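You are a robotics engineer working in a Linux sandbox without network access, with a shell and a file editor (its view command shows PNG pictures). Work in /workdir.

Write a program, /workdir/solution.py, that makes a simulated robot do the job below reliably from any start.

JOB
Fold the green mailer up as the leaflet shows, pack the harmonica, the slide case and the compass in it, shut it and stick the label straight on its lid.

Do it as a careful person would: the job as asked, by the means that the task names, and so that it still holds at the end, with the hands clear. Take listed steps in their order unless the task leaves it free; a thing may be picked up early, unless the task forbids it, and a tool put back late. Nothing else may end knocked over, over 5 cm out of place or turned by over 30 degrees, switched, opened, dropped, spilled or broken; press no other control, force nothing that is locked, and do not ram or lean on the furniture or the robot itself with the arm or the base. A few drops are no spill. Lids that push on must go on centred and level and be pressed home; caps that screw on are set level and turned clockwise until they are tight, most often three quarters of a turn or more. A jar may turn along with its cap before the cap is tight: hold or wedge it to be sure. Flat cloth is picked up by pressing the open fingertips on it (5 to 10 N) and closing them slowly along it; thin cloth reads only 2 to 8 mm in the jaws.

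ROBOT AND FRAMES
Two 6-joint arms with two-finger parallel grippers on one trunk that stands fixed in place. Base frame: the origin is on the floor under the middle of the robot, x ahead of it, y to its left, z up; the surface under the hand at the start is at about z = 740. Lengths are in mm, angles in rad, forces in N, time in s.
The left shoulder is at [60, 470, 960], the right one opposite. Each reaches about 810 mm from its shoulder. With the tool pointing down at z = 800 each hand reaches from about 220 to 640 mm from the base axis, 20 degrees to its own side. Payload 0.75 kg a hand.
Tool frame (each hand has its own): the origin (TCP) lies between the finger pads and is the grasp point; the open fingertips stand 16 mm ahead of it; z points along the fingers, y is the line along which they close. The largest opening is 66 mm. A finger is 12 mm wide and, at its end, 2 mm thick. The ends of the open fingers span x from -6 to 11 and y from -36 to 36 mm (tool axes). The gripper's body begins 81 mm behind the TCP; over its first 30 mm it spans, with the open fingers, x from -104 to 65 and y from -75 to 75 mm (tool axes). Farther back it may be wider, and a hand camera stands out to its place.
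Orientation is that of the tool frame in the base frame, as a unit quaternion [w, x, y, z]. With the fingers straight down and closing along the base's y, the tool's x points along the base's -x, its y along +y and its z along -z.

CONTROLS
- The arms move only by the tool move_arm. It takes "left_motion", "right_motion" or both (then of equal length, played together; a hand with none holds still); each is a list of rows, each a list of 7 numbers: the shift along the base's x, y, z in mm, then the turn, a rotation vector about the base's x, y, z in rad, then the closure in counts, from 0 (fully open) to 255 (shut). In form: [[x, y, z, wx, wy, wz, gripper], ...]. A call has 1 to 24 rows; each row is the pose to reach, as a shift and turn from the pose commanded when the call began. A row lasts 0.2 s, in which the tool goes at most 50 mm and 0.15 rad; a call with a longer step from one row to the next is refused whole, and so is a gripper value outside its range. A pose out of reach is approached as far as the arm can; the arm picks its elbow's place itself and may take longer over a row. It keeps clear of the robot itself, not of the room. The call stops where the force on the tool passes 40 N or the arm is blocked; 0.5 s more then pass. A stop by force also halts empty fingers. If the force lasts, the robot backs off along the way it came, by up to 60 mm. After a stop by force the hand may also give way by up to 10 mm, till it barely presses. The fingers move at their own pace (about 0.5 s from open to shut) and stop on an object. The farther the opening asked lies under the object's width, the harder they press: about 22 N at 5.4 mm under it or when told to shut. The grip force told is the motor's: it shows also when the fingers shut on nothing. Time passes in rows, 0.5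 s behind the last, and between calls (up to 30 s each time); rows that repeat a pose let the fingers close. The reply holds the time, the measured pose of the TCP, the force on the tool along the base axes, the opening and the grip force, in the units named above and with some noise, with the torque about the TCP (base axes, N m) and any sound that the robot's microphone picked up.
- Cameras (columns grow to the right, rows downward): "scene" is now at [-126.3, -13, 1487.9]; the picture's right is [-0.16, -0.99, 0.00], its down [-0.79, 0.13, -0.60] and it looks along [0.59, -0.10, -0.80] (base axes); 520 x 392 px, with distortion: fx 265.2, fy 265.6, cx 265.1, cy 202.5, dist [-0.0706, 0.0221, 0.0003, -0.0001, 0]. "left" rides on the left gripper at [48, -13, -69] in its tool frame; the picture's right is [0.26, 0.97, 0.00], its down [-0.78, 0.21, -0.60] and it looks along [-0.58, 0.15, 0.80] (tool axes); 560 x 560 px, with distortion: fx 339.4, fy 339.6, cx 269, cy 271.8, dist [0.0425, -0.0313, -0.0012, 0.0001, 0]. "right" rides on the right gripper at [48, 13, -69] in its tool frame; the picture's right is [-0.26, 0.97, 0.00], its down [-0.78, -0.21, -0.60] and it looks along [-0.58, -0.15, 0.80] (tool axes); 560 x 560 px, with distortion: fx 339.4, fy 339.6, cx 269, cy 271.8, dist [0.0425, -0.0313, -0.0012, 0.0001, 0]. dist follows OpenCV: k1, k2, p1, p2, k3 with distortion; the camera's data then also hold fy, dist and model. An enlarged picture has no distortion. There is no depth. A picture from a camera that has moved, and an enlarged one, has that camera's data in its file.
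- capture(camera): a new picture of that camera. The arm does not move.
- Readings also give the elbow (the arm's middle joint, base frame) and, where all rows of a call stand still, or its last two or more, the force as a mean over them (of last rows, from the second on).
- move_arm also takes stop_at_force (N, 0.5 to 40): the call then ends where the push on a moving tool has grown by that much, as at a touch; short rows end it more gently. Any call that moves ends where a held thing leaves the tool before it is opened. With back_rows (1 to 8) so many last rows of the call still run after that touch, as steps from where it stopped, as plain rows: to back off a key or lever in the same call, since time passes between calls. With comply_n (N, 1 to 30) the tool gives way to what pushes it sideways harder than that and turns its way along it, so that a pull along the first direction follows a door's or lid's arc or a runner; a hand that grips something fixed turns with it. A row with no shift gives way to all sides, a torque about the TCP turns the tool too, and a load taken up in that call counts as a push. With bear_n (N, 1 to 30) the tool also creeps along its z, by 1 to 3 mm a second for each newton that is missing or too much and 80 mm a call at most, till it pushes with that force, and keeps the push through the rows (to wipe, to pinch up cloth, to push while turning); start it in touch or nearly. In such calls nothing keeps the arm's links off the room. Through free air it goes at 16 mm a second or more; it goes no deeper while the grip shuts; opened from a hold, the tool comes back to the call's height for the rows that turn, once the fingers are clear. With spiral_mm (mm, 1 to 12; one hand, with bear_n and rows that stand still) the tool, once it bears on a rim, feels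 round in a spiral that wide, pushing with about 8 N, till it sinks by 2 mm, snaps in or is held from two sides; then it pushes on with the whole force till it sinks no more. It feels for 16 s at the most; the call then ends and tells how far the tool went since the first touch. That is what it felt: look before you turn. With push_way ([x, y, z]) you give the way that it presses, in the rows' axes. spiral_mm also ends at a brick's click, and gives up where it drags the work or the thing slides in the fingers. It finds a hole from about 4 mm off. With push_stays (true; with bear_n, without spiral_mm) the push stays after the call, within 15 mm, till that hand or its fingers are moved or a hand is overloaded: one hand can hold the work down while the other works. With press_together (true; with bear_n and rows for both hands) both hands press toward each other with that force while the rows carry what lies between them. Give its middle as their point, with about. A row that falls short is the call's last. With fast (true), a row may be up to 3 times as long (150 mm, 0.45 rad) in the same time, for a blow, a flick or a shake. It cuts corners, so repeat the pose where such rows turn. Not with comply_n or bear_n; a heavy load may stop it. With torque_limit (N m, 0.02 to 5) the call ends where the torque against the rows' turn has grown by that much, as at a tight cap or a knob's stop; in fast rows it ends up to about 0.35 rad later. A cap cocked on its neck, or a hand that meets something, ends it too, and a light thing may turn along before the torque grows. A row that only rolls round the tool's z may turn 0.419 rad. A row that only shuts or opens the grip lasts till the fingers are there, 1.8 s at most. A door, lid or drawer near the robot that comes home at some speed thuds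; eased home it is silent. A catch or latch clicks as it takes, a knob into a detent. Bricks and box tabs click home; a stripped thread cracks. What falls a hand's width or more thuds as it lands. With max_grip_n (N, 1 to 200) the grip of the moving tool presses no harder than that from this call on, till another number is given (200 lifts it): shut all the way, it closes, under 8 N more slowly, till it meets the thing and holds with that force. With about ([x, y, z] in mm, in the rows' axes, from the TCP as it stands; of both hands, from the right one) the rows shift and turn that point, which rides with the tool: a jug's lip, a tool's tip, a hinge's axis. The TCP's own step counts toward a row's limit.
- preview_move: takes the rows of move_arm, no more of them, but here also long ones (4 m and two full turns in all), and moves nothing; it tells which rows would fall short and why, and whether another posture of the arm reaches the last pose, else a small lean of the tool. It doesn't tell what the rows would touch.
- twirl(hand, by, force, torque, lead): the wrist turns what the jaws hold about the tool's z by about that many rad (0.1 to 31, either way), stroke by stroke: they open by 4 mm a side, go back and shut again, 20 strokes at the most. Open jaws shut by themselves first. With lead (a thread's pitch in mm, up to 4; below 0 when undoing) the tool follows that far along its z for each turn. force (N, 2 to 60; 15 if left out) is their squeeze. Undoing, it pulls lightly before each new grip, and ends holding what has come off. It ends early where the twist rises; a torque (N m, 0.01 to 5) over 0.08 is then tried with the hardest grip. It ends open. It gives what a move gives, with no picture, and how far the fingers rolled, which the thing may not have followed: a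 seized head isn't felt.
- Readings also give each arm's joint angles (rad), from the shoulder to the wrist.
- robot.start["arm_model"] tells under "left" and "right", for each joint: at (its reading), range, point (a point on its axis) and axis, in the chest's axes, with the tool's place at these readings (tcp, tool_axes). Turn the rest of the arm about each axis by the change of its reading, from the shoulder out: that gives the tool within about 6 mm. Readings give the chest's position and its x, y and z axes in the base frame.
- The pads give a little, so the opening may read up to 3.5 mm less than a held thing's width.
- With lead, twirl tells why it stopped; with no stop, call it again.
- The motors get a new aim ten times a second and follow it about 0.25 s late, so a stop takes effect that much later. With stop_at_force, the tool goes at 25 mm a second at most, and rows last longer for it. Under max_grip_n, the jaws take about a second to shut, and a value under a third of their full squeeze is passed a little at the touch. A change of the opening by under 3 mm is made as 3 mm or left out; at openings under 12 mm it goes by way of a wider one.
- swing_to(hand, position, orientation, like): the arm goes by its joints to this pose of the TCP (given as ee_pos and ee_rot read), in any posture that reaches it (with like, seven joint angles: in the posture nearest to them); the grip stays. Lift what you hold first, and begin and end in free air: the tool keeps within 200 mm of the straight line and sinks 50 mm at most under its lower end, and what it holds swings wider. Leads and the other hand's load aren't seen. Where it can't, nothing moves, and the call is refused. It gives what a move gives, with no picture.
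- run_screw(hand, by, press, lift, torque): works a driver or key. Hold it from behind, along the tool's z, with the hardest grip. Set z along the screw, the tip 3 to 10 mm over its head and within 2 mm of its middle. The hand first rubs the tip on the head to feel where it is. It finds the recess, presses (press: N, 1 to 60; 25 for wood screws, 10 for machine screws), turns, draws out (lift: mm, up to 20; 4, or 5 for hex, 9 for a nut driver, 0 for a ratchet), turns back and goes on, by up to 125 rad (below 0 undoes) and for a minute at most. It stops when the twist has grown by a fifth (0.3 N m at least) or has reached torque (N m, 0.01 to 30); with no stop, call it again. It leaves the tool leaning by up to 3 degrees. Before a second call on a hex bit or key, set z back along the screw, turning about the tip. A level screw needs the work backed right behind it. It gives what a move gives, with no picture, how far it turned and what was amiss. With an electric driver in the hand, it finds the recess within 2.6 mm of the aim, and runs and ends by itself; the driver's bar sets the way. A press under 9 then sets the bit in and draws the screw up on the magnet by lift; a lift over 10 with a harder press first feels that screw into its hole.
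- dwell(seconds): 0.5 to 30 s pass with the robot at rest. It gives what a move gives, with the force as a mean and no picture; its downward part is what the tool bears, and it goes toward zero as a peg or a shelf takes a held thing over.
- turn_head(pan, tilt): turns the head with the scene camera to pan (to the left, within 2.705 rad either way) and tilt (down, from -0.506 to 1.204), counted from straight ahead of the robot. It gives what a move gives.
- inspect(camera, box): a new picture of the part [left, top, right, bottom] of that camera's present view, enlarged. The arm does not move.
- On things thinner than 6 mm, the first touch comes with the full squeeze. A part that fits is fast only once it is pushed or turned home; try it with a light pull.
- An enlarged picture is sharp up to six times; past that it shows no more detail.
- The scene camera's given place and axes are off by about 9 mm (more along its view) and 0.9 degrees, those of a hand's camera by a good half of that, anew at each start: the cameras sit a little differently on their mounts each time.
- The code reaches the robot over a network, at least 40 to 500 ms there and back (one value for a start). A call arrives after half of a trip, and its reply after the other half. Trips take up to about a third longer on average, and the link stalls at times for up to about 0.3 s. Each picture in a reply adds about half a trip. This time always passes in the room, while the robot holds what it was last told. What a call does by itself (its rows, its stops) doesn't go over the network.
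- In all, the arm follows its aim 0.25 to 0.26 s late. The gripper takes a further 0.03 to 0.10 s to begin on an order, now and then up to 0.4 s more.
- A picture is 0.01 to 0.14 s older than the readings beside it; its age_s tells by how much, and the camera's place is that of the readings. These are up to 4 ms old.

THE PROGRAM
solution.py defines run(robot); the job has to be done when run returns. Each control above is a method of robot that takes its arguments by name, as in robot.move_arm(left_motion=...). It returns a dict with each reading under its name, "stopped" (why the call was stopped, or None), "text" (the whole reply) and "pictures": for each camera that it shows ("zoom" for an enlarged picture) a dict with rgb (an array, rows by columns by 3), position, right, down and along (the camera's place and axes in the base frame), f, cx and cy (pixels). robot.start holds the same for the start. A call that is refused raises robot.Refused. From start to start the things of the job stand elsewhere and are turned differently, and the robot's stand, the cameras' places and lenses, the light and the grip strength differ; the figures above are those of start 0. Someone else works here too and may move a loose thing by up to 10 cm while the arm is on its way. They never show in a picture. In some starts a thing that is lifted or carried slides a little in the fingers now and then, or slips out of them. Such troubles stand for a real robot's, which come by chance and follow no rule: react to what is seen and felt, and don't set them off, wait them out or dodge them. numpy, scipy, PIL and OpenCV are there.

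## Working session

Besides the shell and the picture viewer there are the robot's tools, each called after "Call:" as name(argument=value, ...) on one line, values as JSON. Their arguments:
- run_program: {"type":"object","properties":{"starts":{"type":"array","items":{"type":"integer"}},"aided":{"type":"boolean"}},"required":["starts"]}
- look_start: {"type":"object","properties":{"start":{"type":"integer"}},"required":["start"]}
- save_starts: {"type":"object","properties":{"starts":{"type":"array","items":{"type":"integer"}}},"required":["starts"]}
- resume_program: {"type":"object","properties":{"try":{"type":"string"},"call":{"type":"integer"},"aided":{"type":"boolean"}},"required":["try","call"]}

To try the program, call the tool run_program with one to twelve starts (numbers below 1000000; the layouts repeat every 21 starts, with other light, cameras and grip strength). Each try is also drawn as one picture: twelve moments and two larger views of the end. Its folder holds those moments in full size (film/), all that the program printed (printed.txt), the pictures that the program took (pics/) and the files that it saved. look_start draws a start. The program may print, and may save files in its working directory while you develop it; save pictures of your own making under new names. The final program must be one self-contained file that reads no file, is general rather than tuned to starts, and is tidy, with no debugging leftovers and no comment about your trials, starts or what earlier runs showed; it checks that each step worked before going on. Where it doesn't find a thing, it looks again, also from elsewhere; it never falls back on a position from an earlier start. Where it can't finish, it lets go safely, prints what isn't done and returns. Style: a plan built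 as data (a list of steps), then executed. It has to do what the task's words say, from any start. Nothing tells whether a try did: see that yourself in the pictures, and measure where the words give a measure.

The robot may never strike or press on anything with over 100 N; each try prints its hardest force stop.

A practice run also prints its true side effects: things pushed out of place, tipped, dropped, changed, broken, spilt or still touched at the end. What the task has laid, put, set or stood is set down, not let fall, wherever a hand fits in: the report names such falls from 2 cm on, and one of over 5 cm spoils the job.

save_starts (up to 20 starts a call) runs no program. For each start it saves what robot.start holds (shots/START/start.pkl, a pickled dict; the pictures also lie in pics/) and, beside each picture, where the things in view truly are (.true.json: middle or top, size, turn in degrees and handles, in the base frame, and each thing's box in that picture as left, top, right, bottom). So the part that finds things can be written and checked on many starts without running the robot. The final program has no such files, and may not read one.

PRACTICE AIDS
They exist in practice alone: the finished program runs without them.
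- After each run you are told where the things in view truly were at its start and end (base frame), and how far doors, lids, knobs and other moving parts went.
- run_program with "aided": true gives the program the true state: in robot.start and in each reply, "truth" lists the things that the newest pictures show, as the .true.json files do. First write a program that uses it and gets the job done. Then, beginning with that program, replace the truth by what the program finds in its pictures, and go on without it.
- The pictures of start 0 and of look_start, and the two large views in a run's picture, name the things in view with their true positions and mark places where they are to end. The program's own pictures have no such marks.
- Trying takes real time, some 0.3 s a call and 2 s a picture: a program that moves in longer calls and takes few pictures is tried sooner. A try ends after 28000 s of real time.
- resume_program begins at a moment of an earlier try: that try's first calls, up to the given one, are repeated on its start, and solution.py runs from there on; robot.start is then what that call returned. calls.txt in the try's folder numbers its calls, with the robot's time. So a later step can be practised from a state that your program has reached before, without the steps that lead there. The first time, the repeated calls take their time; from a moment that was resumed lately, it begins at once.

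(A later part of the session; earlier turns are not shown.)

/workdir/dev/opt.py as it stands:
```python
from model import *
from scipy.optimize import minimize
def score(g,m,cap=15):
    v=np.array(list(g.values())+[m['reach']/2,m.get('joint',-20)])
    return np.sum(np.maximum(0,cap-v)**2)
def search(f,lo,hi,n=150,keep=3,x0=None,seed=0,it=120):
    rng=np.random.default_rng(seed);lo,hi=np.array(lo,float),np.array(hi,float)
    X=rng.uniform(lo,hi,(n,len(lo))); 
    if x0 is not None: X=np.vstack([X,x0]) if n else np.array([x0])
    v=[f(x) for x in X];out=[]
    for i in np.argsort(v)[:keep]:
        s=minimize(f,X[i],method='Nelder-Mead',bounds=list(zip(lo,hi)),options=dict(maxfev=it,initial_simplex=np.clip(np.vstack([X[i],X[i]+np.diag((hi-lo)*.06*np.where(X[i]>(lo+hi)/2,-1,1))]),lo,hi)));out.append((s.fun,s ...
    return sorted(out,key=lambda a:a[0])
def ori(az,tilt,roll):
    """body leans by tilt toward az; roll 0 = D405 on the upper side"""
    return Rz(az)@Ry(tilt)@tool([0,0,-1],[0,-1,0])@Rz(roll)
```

```bash
cd /workdir; sed -n 195,490p dev/steps.py
```

```text
    mv(g,h,L(101,30,35,58),v=5,w=.06); peek(g,'35')
    mv(g,h,L(101,31,25,52),L(101,32,15,45),v=4,w=.05); peek(g,'15'); say(g,'',h)
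    mv(g,h,L(101,32,7,39),L(101,31,0,33),v=4,w=.05); peek(g,'0'); say(g,'',h)
    mv(g,h,L(100,30,0,22),v=2); peek(g,'w22'); say(g,'',h)
    mv(g,h,L(100,30,0,10,grip=0),v=2,hold=3,max_grip_n=15); peek(g,'shut'); say(g,'',h)
def V(s,x,z,lam,w,F=(0,0,0),y=0,grip=None,outer=False,fw=10):
    R=Rx(fw)@spat((1,0),lam,1); u=R@[0,1,0]*np.sign(R[0,1]); return side(s,np.array([x,y,z])+u*w/2*(-1 if outer else 1),R,w if grip is None else grip,F)
def roll3(g,s):
    h,o=hands(s); I=(-2,0,0)
    def L(x,z,lam,w,F=I,grip=None): return V(s,x,z,lam,w,F,grip=grip,outer=True)
    fly(g,h,*V(s,210,130,12,40)[:2]); sync(g)
    mv(g,h,V(s,210,110,12,40),V(s,205,65,12,40),v=20)
    mv(g,h,V(s,165,70,14,50,I),V(s,135,80,17,60,I),V(s,105,83,20,66,I),v=9); peek(g,'b')
    mv(g,h,V(s,80,80,22,66,I),V(s,64,72,22,62,I),v=6); peek(g,'c')
    mv(g,h,V(s,61,60,20,54,I),L(101,37,16,42),v=5); peek(g,'d'); say(g,'',h)
    mv(g,h,L(101,34,8,36),L(101,30,2,30),v=4,w=.05); peek(g,'0'); say(g,'',h)
    mv(g,h,L(100,24,0,20,(0,0,-2)),v=2); peek(g,'w20'); say(g,'',h)
    mv(g,h,L(100,22,0,10,(0,0,-4),grip=0),v=2,hold=3,max_grip_n=15); peek(g,'shut'); say(g,'',h)
    mv(g,h,L(100,22,0,10,(0,0,-8),grip=0),v=2,hold=5,max_grip_n=200); peek(g,'hard'); say(g,'',h)
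def EP(s,z,w,F=0,x=-88):
    return side(s,(x,0,z),ori(180,65,0),w,(0,0,-F))
def roll4(g,s):
    h,o=hands(s); I=(-2,0,0)
    def L(x,z,lam,w,F=I,grip=None): return V(s,x,z,lam,w,F,grip=grip,outer=True)
    unhold(g,o,100); sync(g); fly(g,o,*EP(s,120,0)[:2]); mv(g,o,EP(s,110,66),EP(s,72,66),v=20)
    mv(g,o,EP(s,62,66),EP(s,60,66,8),v=3); say(g,'on ears',o,h); peek(g)
    mv(g,o,EP(s,51,36,8),v=1.5); say(g,'closed',o,h); peek(g)
    mv(g,h,L(101,34,8,36),L(101,30,2,30),v=4,w=.05); peek(g,'0'); say(g,'',h)
    mv(g,h,L(100,24,0,20,(0,0,-2)),v=2); peek(g,'w20'); say(g,'',h)
    mv(g,h,L(100,22,0,10,(0,0,-4),grip=0),v=2,hold=3,max_grip_n=15); peek(g,'shut'); say(g,'',h)
    mv(g,h,L(100,22,0,10,(0,0,-8),grip=0),v=2,hold=5,max_grip_n=200); peek(g,'hard'); say(g,'',h)
def roll5(g,s):
    h,o=hands(s); I=(-2,0,0)
    def L(x,z,lam,w,F=I,grip=None): return V(s,x,z,lam,w,F,grip=grip,outer=True)
    mv(g,h,L(101,28,10,46),L(101,20,4,42),L(101,13,2,35),v=4,w=.05); peek(g,'35'); say(g,'',h)
    mv(g,h,L(100,14,0,24,(0,0,0)),v=2); peek(g,'w24'); say(g,'',h)
    mv(g,h,L(100,15,0,14,(0,0,0),grip=0),v=2,hold=5,max_grip_n=200); peek(g,'shut'); say(g,'',h)
    mv(g,h,L(100,17,0,10,(0,0,4),grip=0),v=2,hold=5); peek(g,'up'); say(g,'',h)
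def grab(g,s,z=42):
    """the other hand pinches the finished wall opposite to side s"""
    o=hands(s)[1]
    def P(z,w,F=(0,0,0),grip=None): return side(-s,(95,0,z),Rx(8)@spat((1,0),-2.5,1),w,F)
    fly(g,o,*P(130,0)[:2]); mv(g,o,P(110,40),P(z,40),v=25); g.settle([o])
    mv(g,o,P(z,0),hold=4,max_grip_n=20); say(g,'grab',o)
    return P
def carry(g,h,pose,F=(0,0,-2)):
    p,R=here(g,h); a=g.box.copy(); d=np.array(pose)-a; way=[]
    for t in np.linspace(0,1,5):
        g.box=a+d*t; way.append(wp(g,p,R,None,F))
    g.go({h:way},v=20)
def sweep2(g,s):
    h=hands(s)[0]
    def O(ro,ph,d=64.3,dn=-1,fr=0,ft=0,lam=10,w=66,dz=0):
        a,t=np.radians([ro,ro+ph]); e=np.array([np.cos(t),0,np.sin(t)]); n=np.array([-np.sin(t),0,np.cos(t)])
        p=np.array([98.2+58*np.cos(a),0,1.4+58*np.sin(a)+dz])+d*e+dn*n
        return V(s,p[0],p[2],lam,w,-fr*e+ft*n,y=0,outer=True,fw=np.interp(ro,(15,60),(0,12)))
    fly(g,h,*O(0,0,72,dz=70)[:2]); mv(g,h,O(0,0,72,dz=50),O(0,0,72,dz=6),v=25)
    mv(g,h,O(0,0,72),O(0,0,72,ft=-5),v=2.5); say(g,'table',h)
    mv2(g,h,O(0,0,70,fr=2,ft=-3),O(0,0,fr=12,ft=-3),v=2.5); say(g,'edge',h,hands(s)[1])
    mv2(g,h,O(0,0,fr=12,ft=1),v=2.5); say(g,'edge',h); peek(g)
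    mv2(g,h,O(1,3,fr=11,ft=2),O(3,11,fr=10,ft=1),v=4); say(g,'3/11',h); peek(g)
    mv2(g,h,O(6,20,fr=9,ft=1),O(10,30,fr=7,ft=1),O(15,38,fr=6,ft=1),v=5); peek(g,'15/38')
    if ang(g,'rl'[s<0]+'t')<10: raise RuntimeError('not lifted')
    mv2(g,h,O(22,45,62,-2,3,2),O(30,52,60,-2,1,2,12,55),O(39,58,58,-2,0,2,14,45),v=6); peek(g,'39/58')
    mv2(g,h,O(48,64,57,-2,0,2,16,35),O(62,72,56,-2,0,2,20,25),O(76,76,55,-2,0,2,25,20),v=7); peek(g,'76/76'); say(g,'',h); wait(g,8)
    mv(g,h,O(60,60,55,-3,0,0,25,20),O(42,42,55,-5,0,0,25,20),O(36,30,55,-20,0,0,25,20),v=14); peek(g,'off')
def roll6(g,s):
    h,o=hands(s); I=(-2,0,0)
    def L(x,z,lam,w,F=I,grip=None): return V(s,x,z,lam,w,F,grip=grip,outer=True)
    mv(g,h,V(s,215,75,16,30),V(s,205,65,12,40),v=20); sync(g)
    mv(g,h,V(s,165,70,14,50,I),V(s,135,80,17,60,I),V(s,105,83,20,66,I),v=9); peek(g,'b')
    mv(g,h,V(s,80,80,22,66,I),V(s,64,72,22,62,I),v=6); peek(g,'c')
    mv(g,h,V(s,61,60,20,54,I),L(101,37,16,48),v=5); peek(g,'d'); say(g,'',h)
    mv(g,h,L(101,28,10,46),L(101,20,6,42),L(101,13,5,35),v=4,w=.05); peek(g,'35'); say(g,'',h)
    mv(g,h,L(100,14,5,24,(0,0,0)),v=2); peek(g,'w24')
    mv(g,h,L(100,16,5,12,(0,0,0),grip=0),v=2,hold=5,max_grip_n=200); peek(g,'shut'); say(g,'',h)
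    mv(g,h,L(100,16,5,10,(0,0,-8),0),hold=2); peek(g,'down')
    for lam in (-2,-8,-14):
        r=mv(g,h,L(100,16,lam,10,(0,0,-8),0),hold=1,w=.03); say(g,'roll %d'%lam,h); peek(g)
def refold(g,s):
    h=hands(s)[0]
    def P(x,z,w,F=0): return side(s,(x,0,z),ori(0,65,0),w,(-F,0,0))
    fly(g,h,*P(150,110,0)[:2]); mv(g,h,P(145,80,54),P(135,30,54),v=25)
    mv(g,h,P(100,29,50,2),P(75,28,50,3),P(54,28,55,3),v=7); peek(g,'refold'); say(g,'',h); wait(g,16)
    mv(g,h,P(80,29,52),P(115,30,50),P(150,90,50),v=14); peek(g,'refolded')
def mv2(g,h,*way,**kw):
    o=HANDS[h=='left']; p,R=here(g,o); Fz=g.F[o][2]
    return g.go({h:[wp(g,*w) for w in way],o:[wp(g,p,R,None,(-.8*w[3][0],-.8*w[3][1],Fz)) for w in way]},**kw)
def pry(g,h,hinge,out,r,top,R,push=12,need=1,high=70,dwell=4):
    o=np.array([*out,0.]); c=np.r_[hinge,1.4]; f=R[:,1]*np.sign(R[:,1]@o)*33; side=6*abs(R[2,0])
    def P(th,dr=0,fr=0,ft=0,dn=-1,dz=0):
        t=np.radians(th); e=o*np.cos(t)+Z*np.sin(t); n=Z*np.cos(t)-o*np.sin(t)
        return (c+(r+dr)*e+Z*(dz+side)+dn*n-f,R,66,-fr*e+ft*n)
    fly(g,h,*P(0,8,dz=high)[:2]); mv(g,h,P(0,8,dz=high*.7),P(0,8,dz=6),v=25)
    mv(g,h,P(0,8),P(0,8,0,-5),v=2.5); say(g,'table',h)
    mv2(g,h,P(0,6,2,-4),P(0,0,push,-4),v=2.5); say(g,'edge',h)
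    mv2(g,h,*[P(t,0,np.interp(t,(0,40),(push,push*.75)),need) for t in np.linspace(0,top,int(top/8)+1)],v=5); say(g,'lift',h); peek(g)
    wait(g,dwell)
    mv2(g,h,P(top*.7,0,4),P(top*.5,4),P(top*.4,14),v=10); peek(g,'pried')
def sweep3(g,s):
    h=hands(s)[0]
    def O(ro,ph,d=64.3,dn=-1,fr=0,ft=0,lam=10,w=66,dz=0):
        a,t=np.radians([ro,ro+ph]); e=np.array([np.cos(t),0,np.sin(t)]); n=np.array([-np.sin(t),0,np.cos(t)])
        p=np.array([98.2+58*np.cos(a),0,1.4+58*np.sin(a)+dz])+d*e+dn*n
        return V(s,p[0],p[2],lam,w,-fr*e+ft*n,y=0,outer=True,fw=np.interp(ro,(15,60),(0,12)))
    pry(g,h,(s*159.6,0),(s,0),61,70,O(0,0)[1])
    mv(g,h,O(0,20,76,dz=-10),O(0,24,65,dz=-9),v=8)
    mv2(g,h,O(2,30,62,fr=3,ft=1,dz=-8),O(8,36,61,fr=3,ft=2,dz=-7),O(15,40,60,-2,2,2,dz=-5),v=5); peek(g,'15/40')
    mv2(g,h,O(22,45,59,-2,2,2,dz=-3),O(30,52,58,-2,1,2,12,55),O(39,58,57,-2,0,2,14,45),v=6); peek(g,'39/58')
    mv2(g,h,O(48,64,56,-2,0,2,16,35),O(62,72,55,-2,0,2,20,25),O(76,76,55,-2,0,2,25,20),v=7); peek(g,'76/76'); say(g,'',h); wait(g,8)
    if ang(g,'rl'[s<0]+'o')<30: raise RuntimeError('not lifted')
    mv(g,h,O(60,60,55,-3,0,0,25,20),O(42,42,55,-5,0,0,25,20),O(36,30,55,-20,0,0,25,20),v=14); peek(g,'off')
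def both(g,ways,**kw): return g.go({h:[wp(g,*w) for w in way] for h,way in ways.items()},**kw)
def SA(s,z,lam,w,F=(0,0,0),x=101): return U(s,x,z,lam,w,F,y=14,outer=True)
def straddle(g,s):
    h,o=hands(s); I=(-2,0,0)
    def P(x,z,lam,w,F=I): return U(s,x,z,lam,w,F,y=14)
    fly(g,h,*P(225,130,54,0)[:2]); sync(g)
    mv(g,h,P(220,110,54,64,(0,0,0)),P(205,68,54,64,(0,0,0)),v=20)
    mv2(g,h,P(165,70,55,66),P(135,78,56,66),P(105,82,57,66),v=9); peek(g,'b')
    mv2(g,h,SA(s,27,60,66,I),v=6); peek(g,'c')
    mv2(g,h,SA(s,25,62,52,I),SA(s,23,62,38,I),SA(s,23,62,38,(-2,0,-8)),v=4); peek(g,'d'); say(g,'',h)
def SB(s,th,F=0,dn=3.5,d=46,y=-12):
    t=np.radians(th); e=np.array([-np.cos(t),0,-np.sin(t)]); n=np.array([-np.sin(t),0,np.cos(t)])
    return side(s,np.array([92,y,61.5])+d*e+dn*n,Rx(8)@spat((1,0),-29,1),0,-F*n)
def tuck(g,s):
    h,o=hands(s)
    fly(g,o,*SB(s,0,dn=70)[:2]); peek(g); sync(g)
    mv(g,o,SB(s,0,dn=20),SB(s,10),v=15); mv(g,o,SB(s,30,1),SB(s,45,2),SB(s,60,2),v=6); peek(g,'60'); say(g,'',o,h)
    both(g,{o:[SB(s,68,4),SB(s,80,10),SB(s,90,14)],h:[SA(s,24,62,42,(-4,0,0)),SA(s,24,62,44,(-9,0,0)),SA(s,24,62,44,(-13,0,0))]},v=3); peek(g,'90'); say(g,'',o,h)
    for F in (6,12,18,24,30):
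        r=both(g,{o:[SB(s,90,7)],h:[SA(s,23,62,38,(-7,0,-F))]},v=3,hold=1); say(g,'press %d'%F,o,h); peek(g)
        if 'click' in r['text']: break
def SA(s,z,lam,w,F=(0,0,0),x=101): return U(s,x,z,lam,w,F,y=0,outer=True)
def straddle(g,s):
    h,o=hands(s); I=(-2,0,0)
    def P(x,z,lam,w,F=I): return U(s,x,z,lam,w,F,y=0)
    fly(g,h,*P(225,130,54,0)[:2]); sync(g)
    mv(g,h,P(220,110,54,64,(0,0,0)),P(205,68,54,64,(0,0,0)),v=20)
    mv2(g,h,P(165,70,55,66),P(135,78,56,66),P(105,82,57,66),v=9); peek(g,'b')
    mv2(g,h,SA(s,27,60,66,I),v=6); peek(g,'c')
    mv2(g,h,SA(s,25,60,52,I),SA(s,23,60,42,I),v=4); peek(g,'d'); wait(g,8)
    mv2(g,h,SA(s,40,60,42,I),SA(s,54,60,22,I),v=4); peek(g,'e'); say(g,'',h)
    clamp(g,s)
def clamp(g,s):
    h,o=hands(s)
    mv2(g,h,SA(s,58,60,13,(-4,0,0)),SA(s,55,60,10,(-4,0,-10)),v=4); peek(g,'f'); say(g,'',h)
def SB(s,th,F=0,dn=3.5,d=46,y=0,down=0):
    t=np.radians(th); e=np.array([-np.cos(t),0,-np.sin(t)]); n=np.array([-np.sin(t),0,np.cos(t)])
    c=[np.interp(th,(40,90),(96,92)),y,np.interp(th,(40,90),(65,62))]
    return side(s,np.array(c)+d*e+dn*n,Rx(12)@spat((1,0),-29,1),0,-F*n-Z*down)
def tuck(g,s):
    h,o=hands(s)
    fly(g,o,*SB(s,0,dn=70)[:2]); peek(g); sync(g)
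    mv(g,o,SB(s,-10,dn=20),SB(s,0),v=15); mv(g,o,SB(s,15,1),SB(s,30,1),SB(s,45,2),v=6); peek(g,'45'); say(g,'',o,h)
    for th,F in ((60,3),(75,5),(90,8)):
        both(g,{o:[SB(s,th,F)],h:[SA(s,53,60,10,(-3-F*.8,0,-10))]},v=3); peek(g,str(th)); say(g,'',o,h)
    for F in (16,22,28,33):
        r=both(g,{o:[SB(s,90,8,d=48,down=6)],h:[SA(s,51,60,10,(-9,0,-F))]},v=3,hold=1); say(g,'press %d'%F,o,h); peek(g)
        if 'click' in r['text']: break
def WP(s,a,e=34,dn=-4,d=(0,0,0),F=0):
    az=-16+32*(150-a)/160; n=frames({'B':90,'rw':a})['rw'][0][:,2]
    return side(s,on({'B':90,'rw':a},'rw',87+e,160,dn)+d,ori(az,55,0),0,F*n-F*.5*frames({'B':90,'rw':a})['rw'][0][:,0]*(a<60))
def wing(g,s,top=150):
    h=hands(s)[0]
    fly(g,h,*WP(s,-10,45,-14,(110,-20,60))[:2]); mv(g,h,WP(s,-10,45,-14,(40,0,30)),WP(s,-10,36,-14),v=25)
    for k in range(3):
        mv2(g,h,*[WP(s,a,F=3) for a in np.linspace(k*top/3,(k+1)*top/3,4)],v=9); peek(g,'wing'); say(g,'',h)
    wait(g,16)
    mv(g,h,*[WP(s,a) for a in np.linspace(top,90,4)],WP(s,80,34,-14),WP(s,80,34,-14,(55,0,40)),v=14); peek(g,'wing done')
def margin(g,h,p,R):
    q,d=ik(h,p-R@TIP,R)
    return -99 if q is None else min(np.degrees(np.minimum(q[0]-LO,HI-q[0]).min()),(595-d)/2)
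def pack(g,name,p,R0,tilt,tilt0,width,turns):
    h='right'; g.zoom('scene',[270,110,470,260]); t=g.T[name]; c=np.array([*t['centre'][:2],748+6.]); Rp=Rx(tilt)@R0
    Rs=[Rz(t['yaw']+a)@Rx(tilt0)@R0 for a in turns]; R=max(Rs,key=lambda R:min(margin(g,h,c+Z*z,R) for z in (0,90)))
    g.swing(h,c+Z*110,R); g.go({h:[(c+Z*80,R,0),(c+Z*30,R,0)]},v=25); g.settle([h]); g.go({h:(c,R,0)},v=10); g.settle([h])
    g.go({h:(c,R,255)},hold=3,max_grip_n=12); say(g,'pick',h)
    g.go({h:(c+Z*130,R,255)},v=25); p=np.array(p,float); up=-Rp[:,2]
    fly(g,h,p+up*125+[230,0,20],Rp); mv(g,h,(p+up*125,Rp),v=40); mv(g,h,(p+up*15,Rp),v=15); g.settle([h]); peek(g); mv(g,h,(p,Rp),v=5); say(g,'down',h)
    mv(g,h,(p,Rp,width+6),hold=2); mv(g,h,(p+up*125,Rp),v=20); mv(g,h,(p+up*125+[230,0,20],Rp),v=40); peek(g); print(name,B(g,g.T[name]['centre']),g.T[name]['yaw'],g.T[name]['tilt'])
RH=tool([0,0,-1],[0,-1,0]); RC=spat((1,0),0,1)
def packall(g):
    pack(g,'harmonica',(0,30,16),RH,30,0,27,(0,180))
    pack(g,'slide case',(-30,-12,10),RC,10,10,54,(0,90,180,270))
    pack(g,'compass',(34,-12,10),RC,10,10,50,range(0,360,30))
RT=Rx(12)@spat((1,0),0,1)
def hold2(g,h,xy=(0,-6),F=22):
    s=-SIDE[h]; R=side(s,Z,RT)[1]; p=np.r_[xy,4]
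    mv(g,h,(p+[0,-45,130],R,66),(p+[0,-2,10],R),v=25); mv(g,h,(p,R),(p,R,66,-Z*F),v=3)
def unhold2(g,h):
    s=-SIDE[h]; p,R=here(g,h); mv(g,h,(p,R),(p+[0,-45,130],R),(np.array([s*250,-70,170]),R),v=35)
def enter2(g,h):
    s=-SIDE[h]; R=side(s,Z,RT)[1]; fly(g,h,(s*270,-70,170),R)
def FP(ph,w,L=0,r=14,F=0):
    Rw,t=frames({'B':90,'L':L,'T':ph})['T']
    return (Rw@[0,224.5+r,1.4]+t,Rw@Rx(-90)@RH,w,-Z*F)
def flap(g,top=112):
    h='right'; p,R,*_=FP(0,40)
    fly(g,h,(270,-40,270),R); mv(g,h,(p+Z*75,R,40),v=40); mv(g,h,FP(0,40),v=15); g.settle([h]); peek(g,'over')
    mv(g,h,FP(0,0),hold=4,max_grip_n=22); say(g,'pinch',h); mv(g,h,FP(0,0,F=6))
    for k in range(3): mv(g,h,*[FP(a,0,F=6) for a in np.linspace(k*top/3,(k+1)*top/3,4)],v=6,w=.06); peek(g,'flap'); say(g,'',h)
    wait(g,16); mv(g,h,*[FP(a,0,F=4) for a in np.linspace(top,70,5)],FP(68,0),v=6,w=.08); mv(g,h,FP(68,24),hold=1)
    mv(g,h,FP(68,24,r=70),v=20); peek(g,'flap done')
def VH(L,ph,a=25,r=28,gap=0,tilt=None,w=None,F=0):
    A={'B':90,'L':L,'T':ph}; b=on(A,'L',0,224.5-a,-1.4-gap); f=on(A,'T',0,224.5+r,-1.4)
    if tilt is None: tilt=np.degrees(np.arctan2(b[2]-f[2],b[1]-f[1])); w=np.linalg.norm(b-f)
    R=Rx(tilt)@RH; u=Rx(tilt)@[0,1,0]
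    return (b-u*w/2,R,w,R[:,2]*F)
def pin(g,s,F=10):
    h=hands(s)[0]
    fly(g,h,*SA(s,150,60,10,x=230)[:2]); mv(g,h,SA(s,80,60,10,x=125),SA(s,60,60,10,x=104),v=20); g.settle([h]); mv(g,h,SA(s,55,60,10,x=99),SA(s,52,60,10,(0,0,-F),x=99),v=3); say(g,'pin',h)
def shut(g):
    h='right'; p,R,*_=VH(0,60,gap=6,tilt=0,w=66)
    mv(g,h,(p+[0,-60,110],R,66),(p+Z*80,R,66),v=30); mv(g,h,(p,R),v=15)
    mv(g,h,*[VH(L,60,tilt=0,w=66) for L in np.linspace(0,40,5)],v=8); peek(g,'40'); say(g,'',h)
    mv(g,h,VH(44,62,r=36),VH(46,80,r=32,F=2),v=5); peek(g,'80'); say(g,'',h)
    mv(g,h,VH(48,100,r=30,F=3),VH(50,115,F=3),v=4); peek(g,'115'); say(g,'',h)
    mv(g,h,VH(60,115,F=3),VH(70,112,F=3),v=4); peek(g,'in'); say(g,'',h)
    mv(g,h,VH(73,105,tilt=35,w=55),VH(76,100,tilt=10,w=66),v=5); peek(g,'76'); say(g,'',h)
    mv(g,h,VH(90,90,tilt=10,w=66),VH(90,90,tilt=10,w=66,F=10),v=4); peek(g,'shut'); say(g,'',h); wait(g,15)
    shift(g,h,Z*70,v=10); peek(g,'free'); wait(g,10); peek(g)
def shut(g):
    h='right'
    def G(L,ph,D,**kw): return (*VH(L,ph,**kw)[:3],-Z*D)
    p,R,*_=G(0,60,0,a=-45,gap=3,tilt=0,w=38)
    mv(g,h,(p+[0,-60,30],R,38),(p+Z*20,R,38),v=30); mv(g,h,(p,R),v=15); g.settle([h])
    mv(g,h,G(2,60,2,a=-20,gap=3,tilt=0,w=38),G(5,60,5,a=0,gap=3,tilt=0,w=42),v=6); peek(g,'level'); say(g,'',h)
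    mv(g,h,G(10,60,8,a=20,gap=2,tilt=0,w=42),v=6); peek(g,'down'); say(g,'',h)
    mv(g,h,G(13,118,9,a=22,r=34),v=3); peek(g,'grip'); say(g,'',h)
    for Ls in ((20,28),(36,44),(52,60),(68,)):
        mv(g,h,*[G(L,118,np.interp(L,(13,50),(9,5)),a=22,r=34) for L in Ls],v=6,w=.06); peek(g,str(Ls[-1])); say(g,'',h)
    mv(g,h,G(71,105,4,tilt=35,w=55,a=22),G(74,100,4,tilt=10,w=66,a=22),v=5); peek(g,'74'); say(g,'',h)
    mv(g,h,G(90,90,4,tilt=10,w=66,a=22),G(90,90,12,tilt=10,w=66,a=22),v=4); peek(g,'shut'); say(g,'',h); wait(g,15)
    shift(g,h,Z*70,v=10); peek(g,'free'); wait(g,10); peek(g)
def LP(y,z,w,th=58,az=-12,F=(0,0,0),grip=None,x=0):
    a=np.radians(az); R=Rx(-th)@tool([np.sin(a),np.cos(a),0],[0,0,1])
    return (np.array([x,y,z])+R[:,1]*w/2,R,w if grip is None else grip,F)
def lsay(g,tag):
    g.cap('left'); t=g.T['label']; print(g.n,tag,B(g,t['centre']),t['yaw'],t['tilt'],t['size'],t['foot_top_z'],'| w%.0f/%.0f e%s'%(g.r['left_width'],g.r['left_grasp_force'],BR(g).T@g.err('left')))
def takelabel(g):
    h='left'; t=g.T['label']; box=g.box; g.box=np.r_[t['centre'][:2],np.radians(t['yaw'])]+g.shift
    fly(g,h,*LP(-55,150,50)[:2]); mv(g,h,LP(-55,120,50),LP(-52,62,50),v=20); g.settle([h]); lsay(g,'before')
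    mv(g,h,LP(-32,62,50),v=5); lsay(g,'under'); mv(g,h,LP(-30,71,50),LP(-27,78,46),v=4); lsay(g,'lifted'); g.look(W(g,0,0,75),110)
    mv(g,h,LP(-27,78,20),LP(-27,78,0),v=3,hold=4,max_grip_n=20); lsay(g,'shut')
    mv(g,h,LP(-32,100,0),v=5); lsay(g,'peel'); mv(g,h,LP(-32,150,0),v=6); lsay(g,'up'); g.look(W(g,0,0,110),130)
    g.box=box
def movebox(g,pose):
    h='right'; R=spat((1,0),0,-1)@np.eye(3); R=Ry(0)@RH; R=Ry(20)@RH
    mv(g,h,((60,0,160),R,66),((2,0,70),R),v=30); mv(g,h,((0,0,60),R),((0,0,60),R,66,(0,0,-14)),v=3); carry(g,h,pose,(0,0,-14))
    mv(g,h,((0,0,60),R),((2,0,75),R),((130,20,150),R),v=25); peek(g,'moved'); sync(g)
RP=Ry(42)@RH
def dab(g,h,x,y,F=6,w=0,R=RP):
    mv(g,h,((x+3,y,72),R,w),((x,y,62),R,w),v=8); mv(g,h,((x,y,61),R,w,(0,0,-F)),((x,y,61),R,w,(0,0,-F)),v=3,hold=2); mv(g,h,((x+3,y,72),R,w),v=8)
def laylabel(g,az=-12):
    h='left'; th=42; d=65.5; top=58.5
    def P(a,dz=0,slack=0,w=0,dy=0): return LP(38-(d-slack)*np.cos(np.radians(a))+dy,top+(d-slack)*np.sin(np.radians(a))+dz,w,th,az)
    fly(g,h,*P(th,70)[:2]); mv(g,h,P(th,12),v=12); g.settle([h]); lsay(g,'over'); g.look(W(g,0,0,70),130)
    mv(g,h,P(th,-2),v=4); lsay(g,'touch'); mv(g,h,P(34),P(26,0,.5),v=4); lsay(g,'26'); mv(g,h,P(18,0,1),P(9,0,1.5),v=4); lsay(g,'9'); g.look(W(g,0,0,70),130)
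    mv(g,'right',((60,40,110),RP,0),v=25)
    for y in (32,16): dab(g,'right',0,y)
    lsay(g,'dabbed'); mv(g,'right',((3,16,62),RP,0),((0,12,61),RP,0,(0,0,-6)),v=4)
    mv(g,h,P(9,0,1.5,14),v=3,hold=2); lsay(g,'open'); mv(g,h,P(9,0,1.5,14,-10),v=2); lsay(g,'-10'); mv(g,h,P(9,0,1.5,14,-30),v=3); lsay(g,'-30'); mv(g,h,P(9,60,1.5,14,-50),v=15); g.look(W(g,0,0,70),130)
    park(g,h)
    for y in (0,-12,-24,-33): dab(g,'right',0,y)
    mv(g,'right',((160,0,150),RP),v=30); peek(g); g.look(W(g,0,0,60),100); print(g.T['label'])
```

```bash
cd /workdir; sed -n 1,60p dev/steps.py | cut -c1-220; grep -n "def U\|def spat\|def ori\|def side" dev/*.py | cut -c1-250; cat dev/model.py | cut -c1-220
```

```text
from core import *
from model import frames,on
from opt import ori
Z=np.array([0,0,1.])
def cnt(w): return None if w is None else int(round(255*(1-min(w,66)/66)))
def wp(g,p,R,w=None,F=(0,0,0)): return (W(g,*p),BR(g)@R,cnt(w),BR(g)@np.array(F,float))
def mv(g,h,*way,**kw): return g.go({h:[wp(g,*w) for w in way]},**kw)
def fly(g,h,p,R,flip=False): return g.swing(h,W(g,*p),BR(g)@R,flip)
def here(g,h): return B(g,g.goal[h][0]),BR(g).T@g.goal[h][1]
def shift(g,h,d,w=None,**kw):
    p,R=here(g,h); return mv(g,h,(p+d,R,w),**kw)
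def wait(g,t): g.note(g.robot.dwell(seconds=t),'dwell')
def say(g,tag,*hs):
    print(g.n,tag,g.angles(),*['| %s w%.0f/%.0f e%s f%s'%(h[0],g.r[h+'_width'],g.r[h+'_grasp_force'],BR(g).T@g.err(h),(BR(g).T@g.r[h+'_ft_force']).round().astype(int)) for h in hs])
def park(g,h):
    s=-SIDE[h]; fly(g,h,(s*260,-20,200),ori(90-90*s,25,0))
def hold(g,h,xy,R,force=20,high=90):
    p=np.r_[xy,2.8+6*abs(R[2,0])+2*abs(R[2,1])]
    fly(g,h,p+Z*high,R); mv(g,h,(p+Z*high*.7,R,0),(p+Z*6,R),v=25)
    mv(g,h,(p,R),(p,R,0,-Z*force),v=3)
def unhold(g,h,high=90):
    p,R=here(g,h); mv(g,h,(p,R),(p+Z*high,R),v=25)
def brace(g,h,F): p,R=here(g,h); mv(g,h,(p,R,0,F))
def see(g,h):
    c=g.cap(h); f=fitcam(c,g.box,rads=(12,6,3,3))
    if f is not None: print('cam err deg',np.degrees(f['d'][:3]),'mm',f['d'][3:],'at tip',BR(g).T@(rv(f['d'][:3])@(g.tip(h)[0]-c['position'])+c['position']+f['d'][3:]-g.tip(h)[0]))
def spat(out,lean,flip=1):
    """open gripper leaning outward, lower finger as a spatula, D405 to the back"""
    out=np.array([*out,0.]); t=np.radians(lean); return tool(-out*np.sin(t)-Z*np.cos(t),out*np.sign(out[0])*flip)
def low(R): return -R[:,1]*np.sign(R[2,1])
def edgelift(g,h,hinge,out,r,top,R,push=6,need=1,high=70):
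    o=np.array([*out,0.]); c=np.r_[hinge,1.4]; f=R[:,1]*np.sign(R[:,1]@o)*33; side=6*abs(R[2,0])
    def P(th,dr=0,fr=0,ft=0,dn=-1,dz=0):
        t=np.radians(th); e=o*np.cos(t)+Z*np.sin(t); n=Z*np.cos(t)-o*np.sin(t)
        return (c+(r+dr)*e+Z*(dz+side)+dn*n-f,R,66,-fr*e+ft*n)
    fly(g,h,*P(0,8,dz=high)[:2]); mv(g,h,P(0,8,dz=high*.7),P(0,5,dz=5),v=25); g.settle([h])
    mv(g,h,P(0,3,0,-3),P(0,0,push+1,-3),v=2.5); say(g,'edge',h)
    mv(g,h,*[P(t,0,push,need) for t in np.linspace(0,top,int(top/8)+1)],v=4); say(g,'lift',h)
    return P
def front(g):
    h='right'; R=Ry(10)@Rx(5)@ori(0,0,180)
    hold(g,'left',(-3,19),ori(148,38,150),18); brace(g,'left',(0,-5,-18)); sync(g)
    P=edgelift(g,h,(30,-56.5),(0,-1),58.8,40,R,push=11,need=3)
    brace(g,'left',(0,-2,-18))
    mv(g,h,P(48,-1,4,4,-3),*[P(t,-8,0,4,-3) for t in np.linspace(60,138,9)],v=8); say(g,'top',h); wait(g,18); say(g,'held',h)
    mv(g,h,*[P(t,-6,dn=-3) for t in np.linspace(130,70,5)],v=10); shift(g,h,Z*50); say(g,'rel',h)
    unhold(g,'left')
def corner(th,al,be,w,grip=None,x=86,r=43,F=(0,0,0),dz=0,lag=0):
    Rw,t=frames({'B':th})['B']; a,b=np.radians([al,be])
    R=Rx(-lag)@Rw@tool(-np.array([np.cos(b)*np.cos(a),np.cos(b)*np.sin(a),np.sin(b)]),[0,0,1])
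    return Rw@[x,56.5+r,1.4 if w<4 else 0]+t+R@[0,w/2,0]+Z*dz,R,w if grip is None else grip,Rw@F
def back(g):
    h='right'; P=corner
    park(g,h); hold(g,'left',(0,20),ori(258,28,170),18); sync(g)
    E=edgelift(g,h,(95,82),(1,0),53,62,spat((1,0),10,-1)); wait(g,6)
    mv(g,h,E(62),E(62,12),E(60,40,dz=50),v=12); say(g,'ear',h)
    fly(g,h,*P(0,0,30,66,x=190,r=35,dz=110)[:2],flip=True); sync(g)
    mv(g,h,P(0,0,30,66,x=160,r=35,dz=30),P(0,0,30,66,x=145,r=38,dz=5),v=20); g.settle([h])
    mv(g,h,P(0,0,30,66,x=110,r=40,dz=3),P(4,0,30,66,x=98,F=(-3,0,1)),v=6); say(g,'under',h)
    mv(g,h,P(20,0,28,60,x=96,F=(-2,0,5)),P(65,10,16,45,x=96,F=(-2,0,5)),v=6,w=.06); say(g,'65',h); wait(g,5)
dev/opt.py:14:def ori(az,tilt,roll):
dev/prog.py:1119:def sideways(tilt, bracket_in_front=False):
dev/steps.py:27:def spat(out,lean,flip=1):
dev/steps.py:89:def side(s,p,R,w=None,F=(0,0,0)):
dev/steps.py:137:def side2(g,s):
dev/steps.py:163:def U(s,x,z,lam,w,F=(0,0,0),y=-8,grip=None,outer=False):
dev/steps.py:165:def side3(g,s):
from geo import *
import cv2
from scipy.spatial import ConvexHull
TH=1.4
def mir(p,s): return [(s*x,y) for x,y in p]
PANELS={'base':(None,None,None,[(-98,-56.5),(98,-56.5),(98,56.5),(-98,56.5)]),
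 'F':('base',(0,-56.5),(0,-1),[(-96,-56.5),(96,-56.5),(96,-115.3),(-96,-115.3)]),
 'B':('base',(0,56.5),(0,1),[(-96,56.5),(96,56.5),(96,115),(-96,115)]),
 'L':('B',(0,115),(0,1),[(-88,115),(88,115),(88,224.5),(-88,224.5)]),
 'T':('L',(0,224.5),(0,1),[(83,224.5),(83,254),(76,271),(59,278),(-59,278),(-76,271),(-83,254),(-83,224.5)])}
for c,s in (('r',1),('l',-1)):
    ear=[(95,60.5),(148,61),(148,97.8),(122.5,111.8),(95,113.8)]
    PANELS[c+'fe']=('F',(s*95,0),(s,0),[(s*x,-y) for x,y in ear]); PANELS[c+'be']=('B',(s*95,0),(s,0),mir(ear,s))
    PANELS[c+'o']=('base',(s*98.2,0),(s,0),mir([(98.2,-58),(156.2,-58),(156.2,58),(98.2,58)],s))
    PANELS[c+'t']=(c+'o',(s*156.2,0),(s,0),mir([(156.2,-54),(163,-54),(163,54),(156.2,54)],s))
    PANELS[c+'i']=(c+'t',(s*163,0),(s,0),mir([(163,-54),(220.5,-51),(220.5,51),(163,54)],s))
    PANELS[c+'w']=('L',(s*87,0),(s,0),mir([(87,118),(96,118.5),(105,123.5),(115,133.5),(126,147.5),(137,164),(137,201.5),(87,219)],s))
def frames(A):
    T={'base':(np.eye(3),np.zeros(3))}
    for k,(par,pt,out,_) in PANELS.items():
        if par is None: continue
        a=A.get(k,A.get(k[1:],0) if k[0] in 'rl' else 0)
        r=rv(np.cross([*out,0],[0,0,1])*np.radians(a)); c=np.array([*pt,TH]); R,t=T[par]
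        T[k]=(R@r,R@(c-r@c)+t)
    return T
def on(A,k,x,y,dz=0):
    R,t=frames(A)[k]; return R@[x,y,TH+dz]+t
class Hull:
    def __init__(s,V,step=7):
        s.V=np.array(V,float); h=ConvexHull(s.V); s.eq=np.unique(h.equations.round(5),axis=0)
        s.faces=[];E=set()
        for e in s.eq:
            i=np.nonzero(abs(s.V@e[:3]+e[3])<.05)[0]; c=s.V[i].mean(0); u=unit(s.V[i[0]]-c); v=np.cross(e[:3],u)
            i=i[np.argsort(np.arctan2((s.V[i]-c)@v,(s.V[i]-c)@u))]; s.faces.append(i)
            E|={tuple(sorted((a,b))) for a,b in zip(i,np.roll(i,1))}
        s.P=np.vstack([np.linspace(s.V[a],s.V[b],int(np.linalg.norm(s.V[a]-s.V[b])/step)+2) for a,b in E])
        s.c=s.V.mean(0); s.r=np.linalg.norm(s.V-s.c,axis=1).max()
    def d(s,X): return (X@s.eq[:,:3].T+s.eq[:,3]).max(1)
def boxv(x,y,z): return [(a,b,c) for a in x for b in y for c in z]
def octa(c,r): return [np.array(c)+r*np.array(v) for v in boxv((-1,1),(-.5,.5),(-.5,.5))+boxv((-.5,.5),(-1,1),(-.5,.5))+boxv((-.5,.5),(-.5,.5),(-1,1))]
PH={k:Hull([(x,y,z) for x,y in v[3] for z in (0,2*TH)]) for k,v in PANELS.items()}
def finger(s): return Hull(boxv((-3.5,8.5),(0,2*s),(16,))+boxv((-28,28),(8*s,26*s),(-54,))+boxv((-20,20),(8*s,26*s),(-81,)),5)
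PARTS={'f+':finger(1),'f-':finger(-1),'rail':Hull(boxv((-22,20),(-75,75),(-105,-81))),'body':Hull(boxv((-28,28),(-35,35),(-225,-105)),12),
 'd405':Hull(boxv((-125,-68),(-21,21),(-142,-92))),'brk':Hull(boxv((-68,-25),(-15,15),(-135,-110))),'cam':Hull(octa((0,0,0),15)),'arm':Hull(boxv((-28,28),(-30,30),(0,300)),15)}
TIP=np.array([2.5,0,16.])
def toW(box): return rv([0,0,box[2]]),np.array([box[0],box[1],740.])
BOX=(365,0,-np.pi/2)
def hand(h,p,R,w,box=BOX):
    """p: tip centre in the box frame, w: opening. returns parts and the arm's margins"""
    o=np.asarray(p,float)-R@TIP; out=[]
    for k,H in PARTS.items():
        if k=='arm': continue
        d={'f+':[0,w/2,0],'f-':[0,-w/2,0],'cam':[49,-13 if h=='left' else 13,-78]}.get(k,[0,0,0])
        out.append((h[0]+':'+k,H,R,o+R@d))
    Rb,tb=toW(box); q,d=ik(h,Rb@o+tb,Rb@R); m={'reach':595-d}
    if q is not None:
        q=q[0]; m['joint']=np.degrees(np.minimum(q-LO,HI-q).min()); m['q']=np.degrees(q)
        _,_,P,_=fk(h,q,True); wr=Rb.T@(P[4]-tb); el=Rb.T@(P[2]-tb)
        out.append((h[0]+':arm',PARTS['arm'],tool(el-wr,np.cross(el-wr,[0,0,1])),wr))
    return out,m
def card(A): return [(k,PH[k],R,t) for k,(R,t) in frames(A).items()]
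def dist(a,b,cut=40):
    _,H,R,t=a;_,G,S,u=b
    if np.linalg.norm(R@H.c+t-S@G.c-u)>H.r+G.r+cut: return cut
    return min(cut,G.d((H.P@R.T+t-u)@S).min(),H.d((G.P@S.T+u-t)@R).min())
def gaps(parts,others=(),box=BOX,skip=(),cut=40):
    out={}; Rb,tb=toW(box)
    for a in parts:
        X=a[1].P@a[2].T+a[3]; Xw=X@Rb.T+tb
        if a[0][2]!='f': out[a[0]+'/table']=X[:,2].min()
        out[a[0]+'/robot']=np.maximum(Xw[:,0]-180,Xw[:,2]-885).min()
        for b in others:
            k=a[0]+'/'+b[0]
            if not any(s in k for s in skip): out[k]=dist(a,b,cut)
    return out
def worst(g,n=3): return ' '.join('%s=%d'%(k,g[k]) for k in sorted(g,key=g.get)[:n] if g[k]<40)
def render(objs,az=-90,el=45,size=(400,330),scale=.85,centre=(0,20,60),title=''):
    a,e=np.radians([az,el]); v=np.array([np.cos(a)*np.cos(e),np.sin(a)*np.cos(e),np.sin(e)]); r=np.array([-np.sin(a),np.cos(a),0]); u=np.cross(v,r)
    W,Hh=size; im=np.full((Hh,W,3),235,np.uint8); Z=np.full((Hh,W),-1e9); gx,gy=np.meshgrid(np.arange(W),np.arange(Hh))
    for name,H,R,t in objs:
        V=H.V@R.T+t-centre; S=np.c_[W/2+V@r*scale,Hh/2-V@u*scale]
        col=np.array((70,170,60) if ':' not in name else (200,120,90) if name[0]=='l' else (90,110,210))
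        for f,eq in zip(H.faces,H.eq):
            n=R@eq[:3]
            if n@v<1e-3: continue
            m=np.zeros((Hh,W),np.uint8); cv2.fillConvexPoly(m,np.int32(S[f].round()),1); cv2.polylines(m,[np.int32(S[f].round())],True,2)
            z=(n@V[f[0]]-(n@r)*(gx-W/2)/scale-(n@u)*(Hh/2-gy)/scale)/(n@v); z=np.clip(z,(V[f]@v).min(),(V[f]@v).max())
            k=(m>0)&(z>Z); Z[k]=z[k]; im[k]=col*(.55+.45*abs(n@unit([.3,-.5,.8]))); im[k&(m==2)]=col*.35
    cv2.putText(im,title,(3,12),0,.4,(0,0,0),1); return im
def grid(ims,cols,out='/workdir/pics/a.png'):
    ims=ims+[ims[0]*0]*(-len(ims)%cols);cv2.imwrite(out,np.vstack([np.hstack(ims[i:i+cols]) for i in range(0,len(ims),cols)]))
def ln(az,tilt,yaxis):
    a,t,y=np.radians([az,tilt,yaxis])
    return tool(-np.array([np.cos(a)*np.sin(t),np.sin(a)*np.sin(t),np.cos(t)]),[np.cos(y),np.sin(y),0])
```

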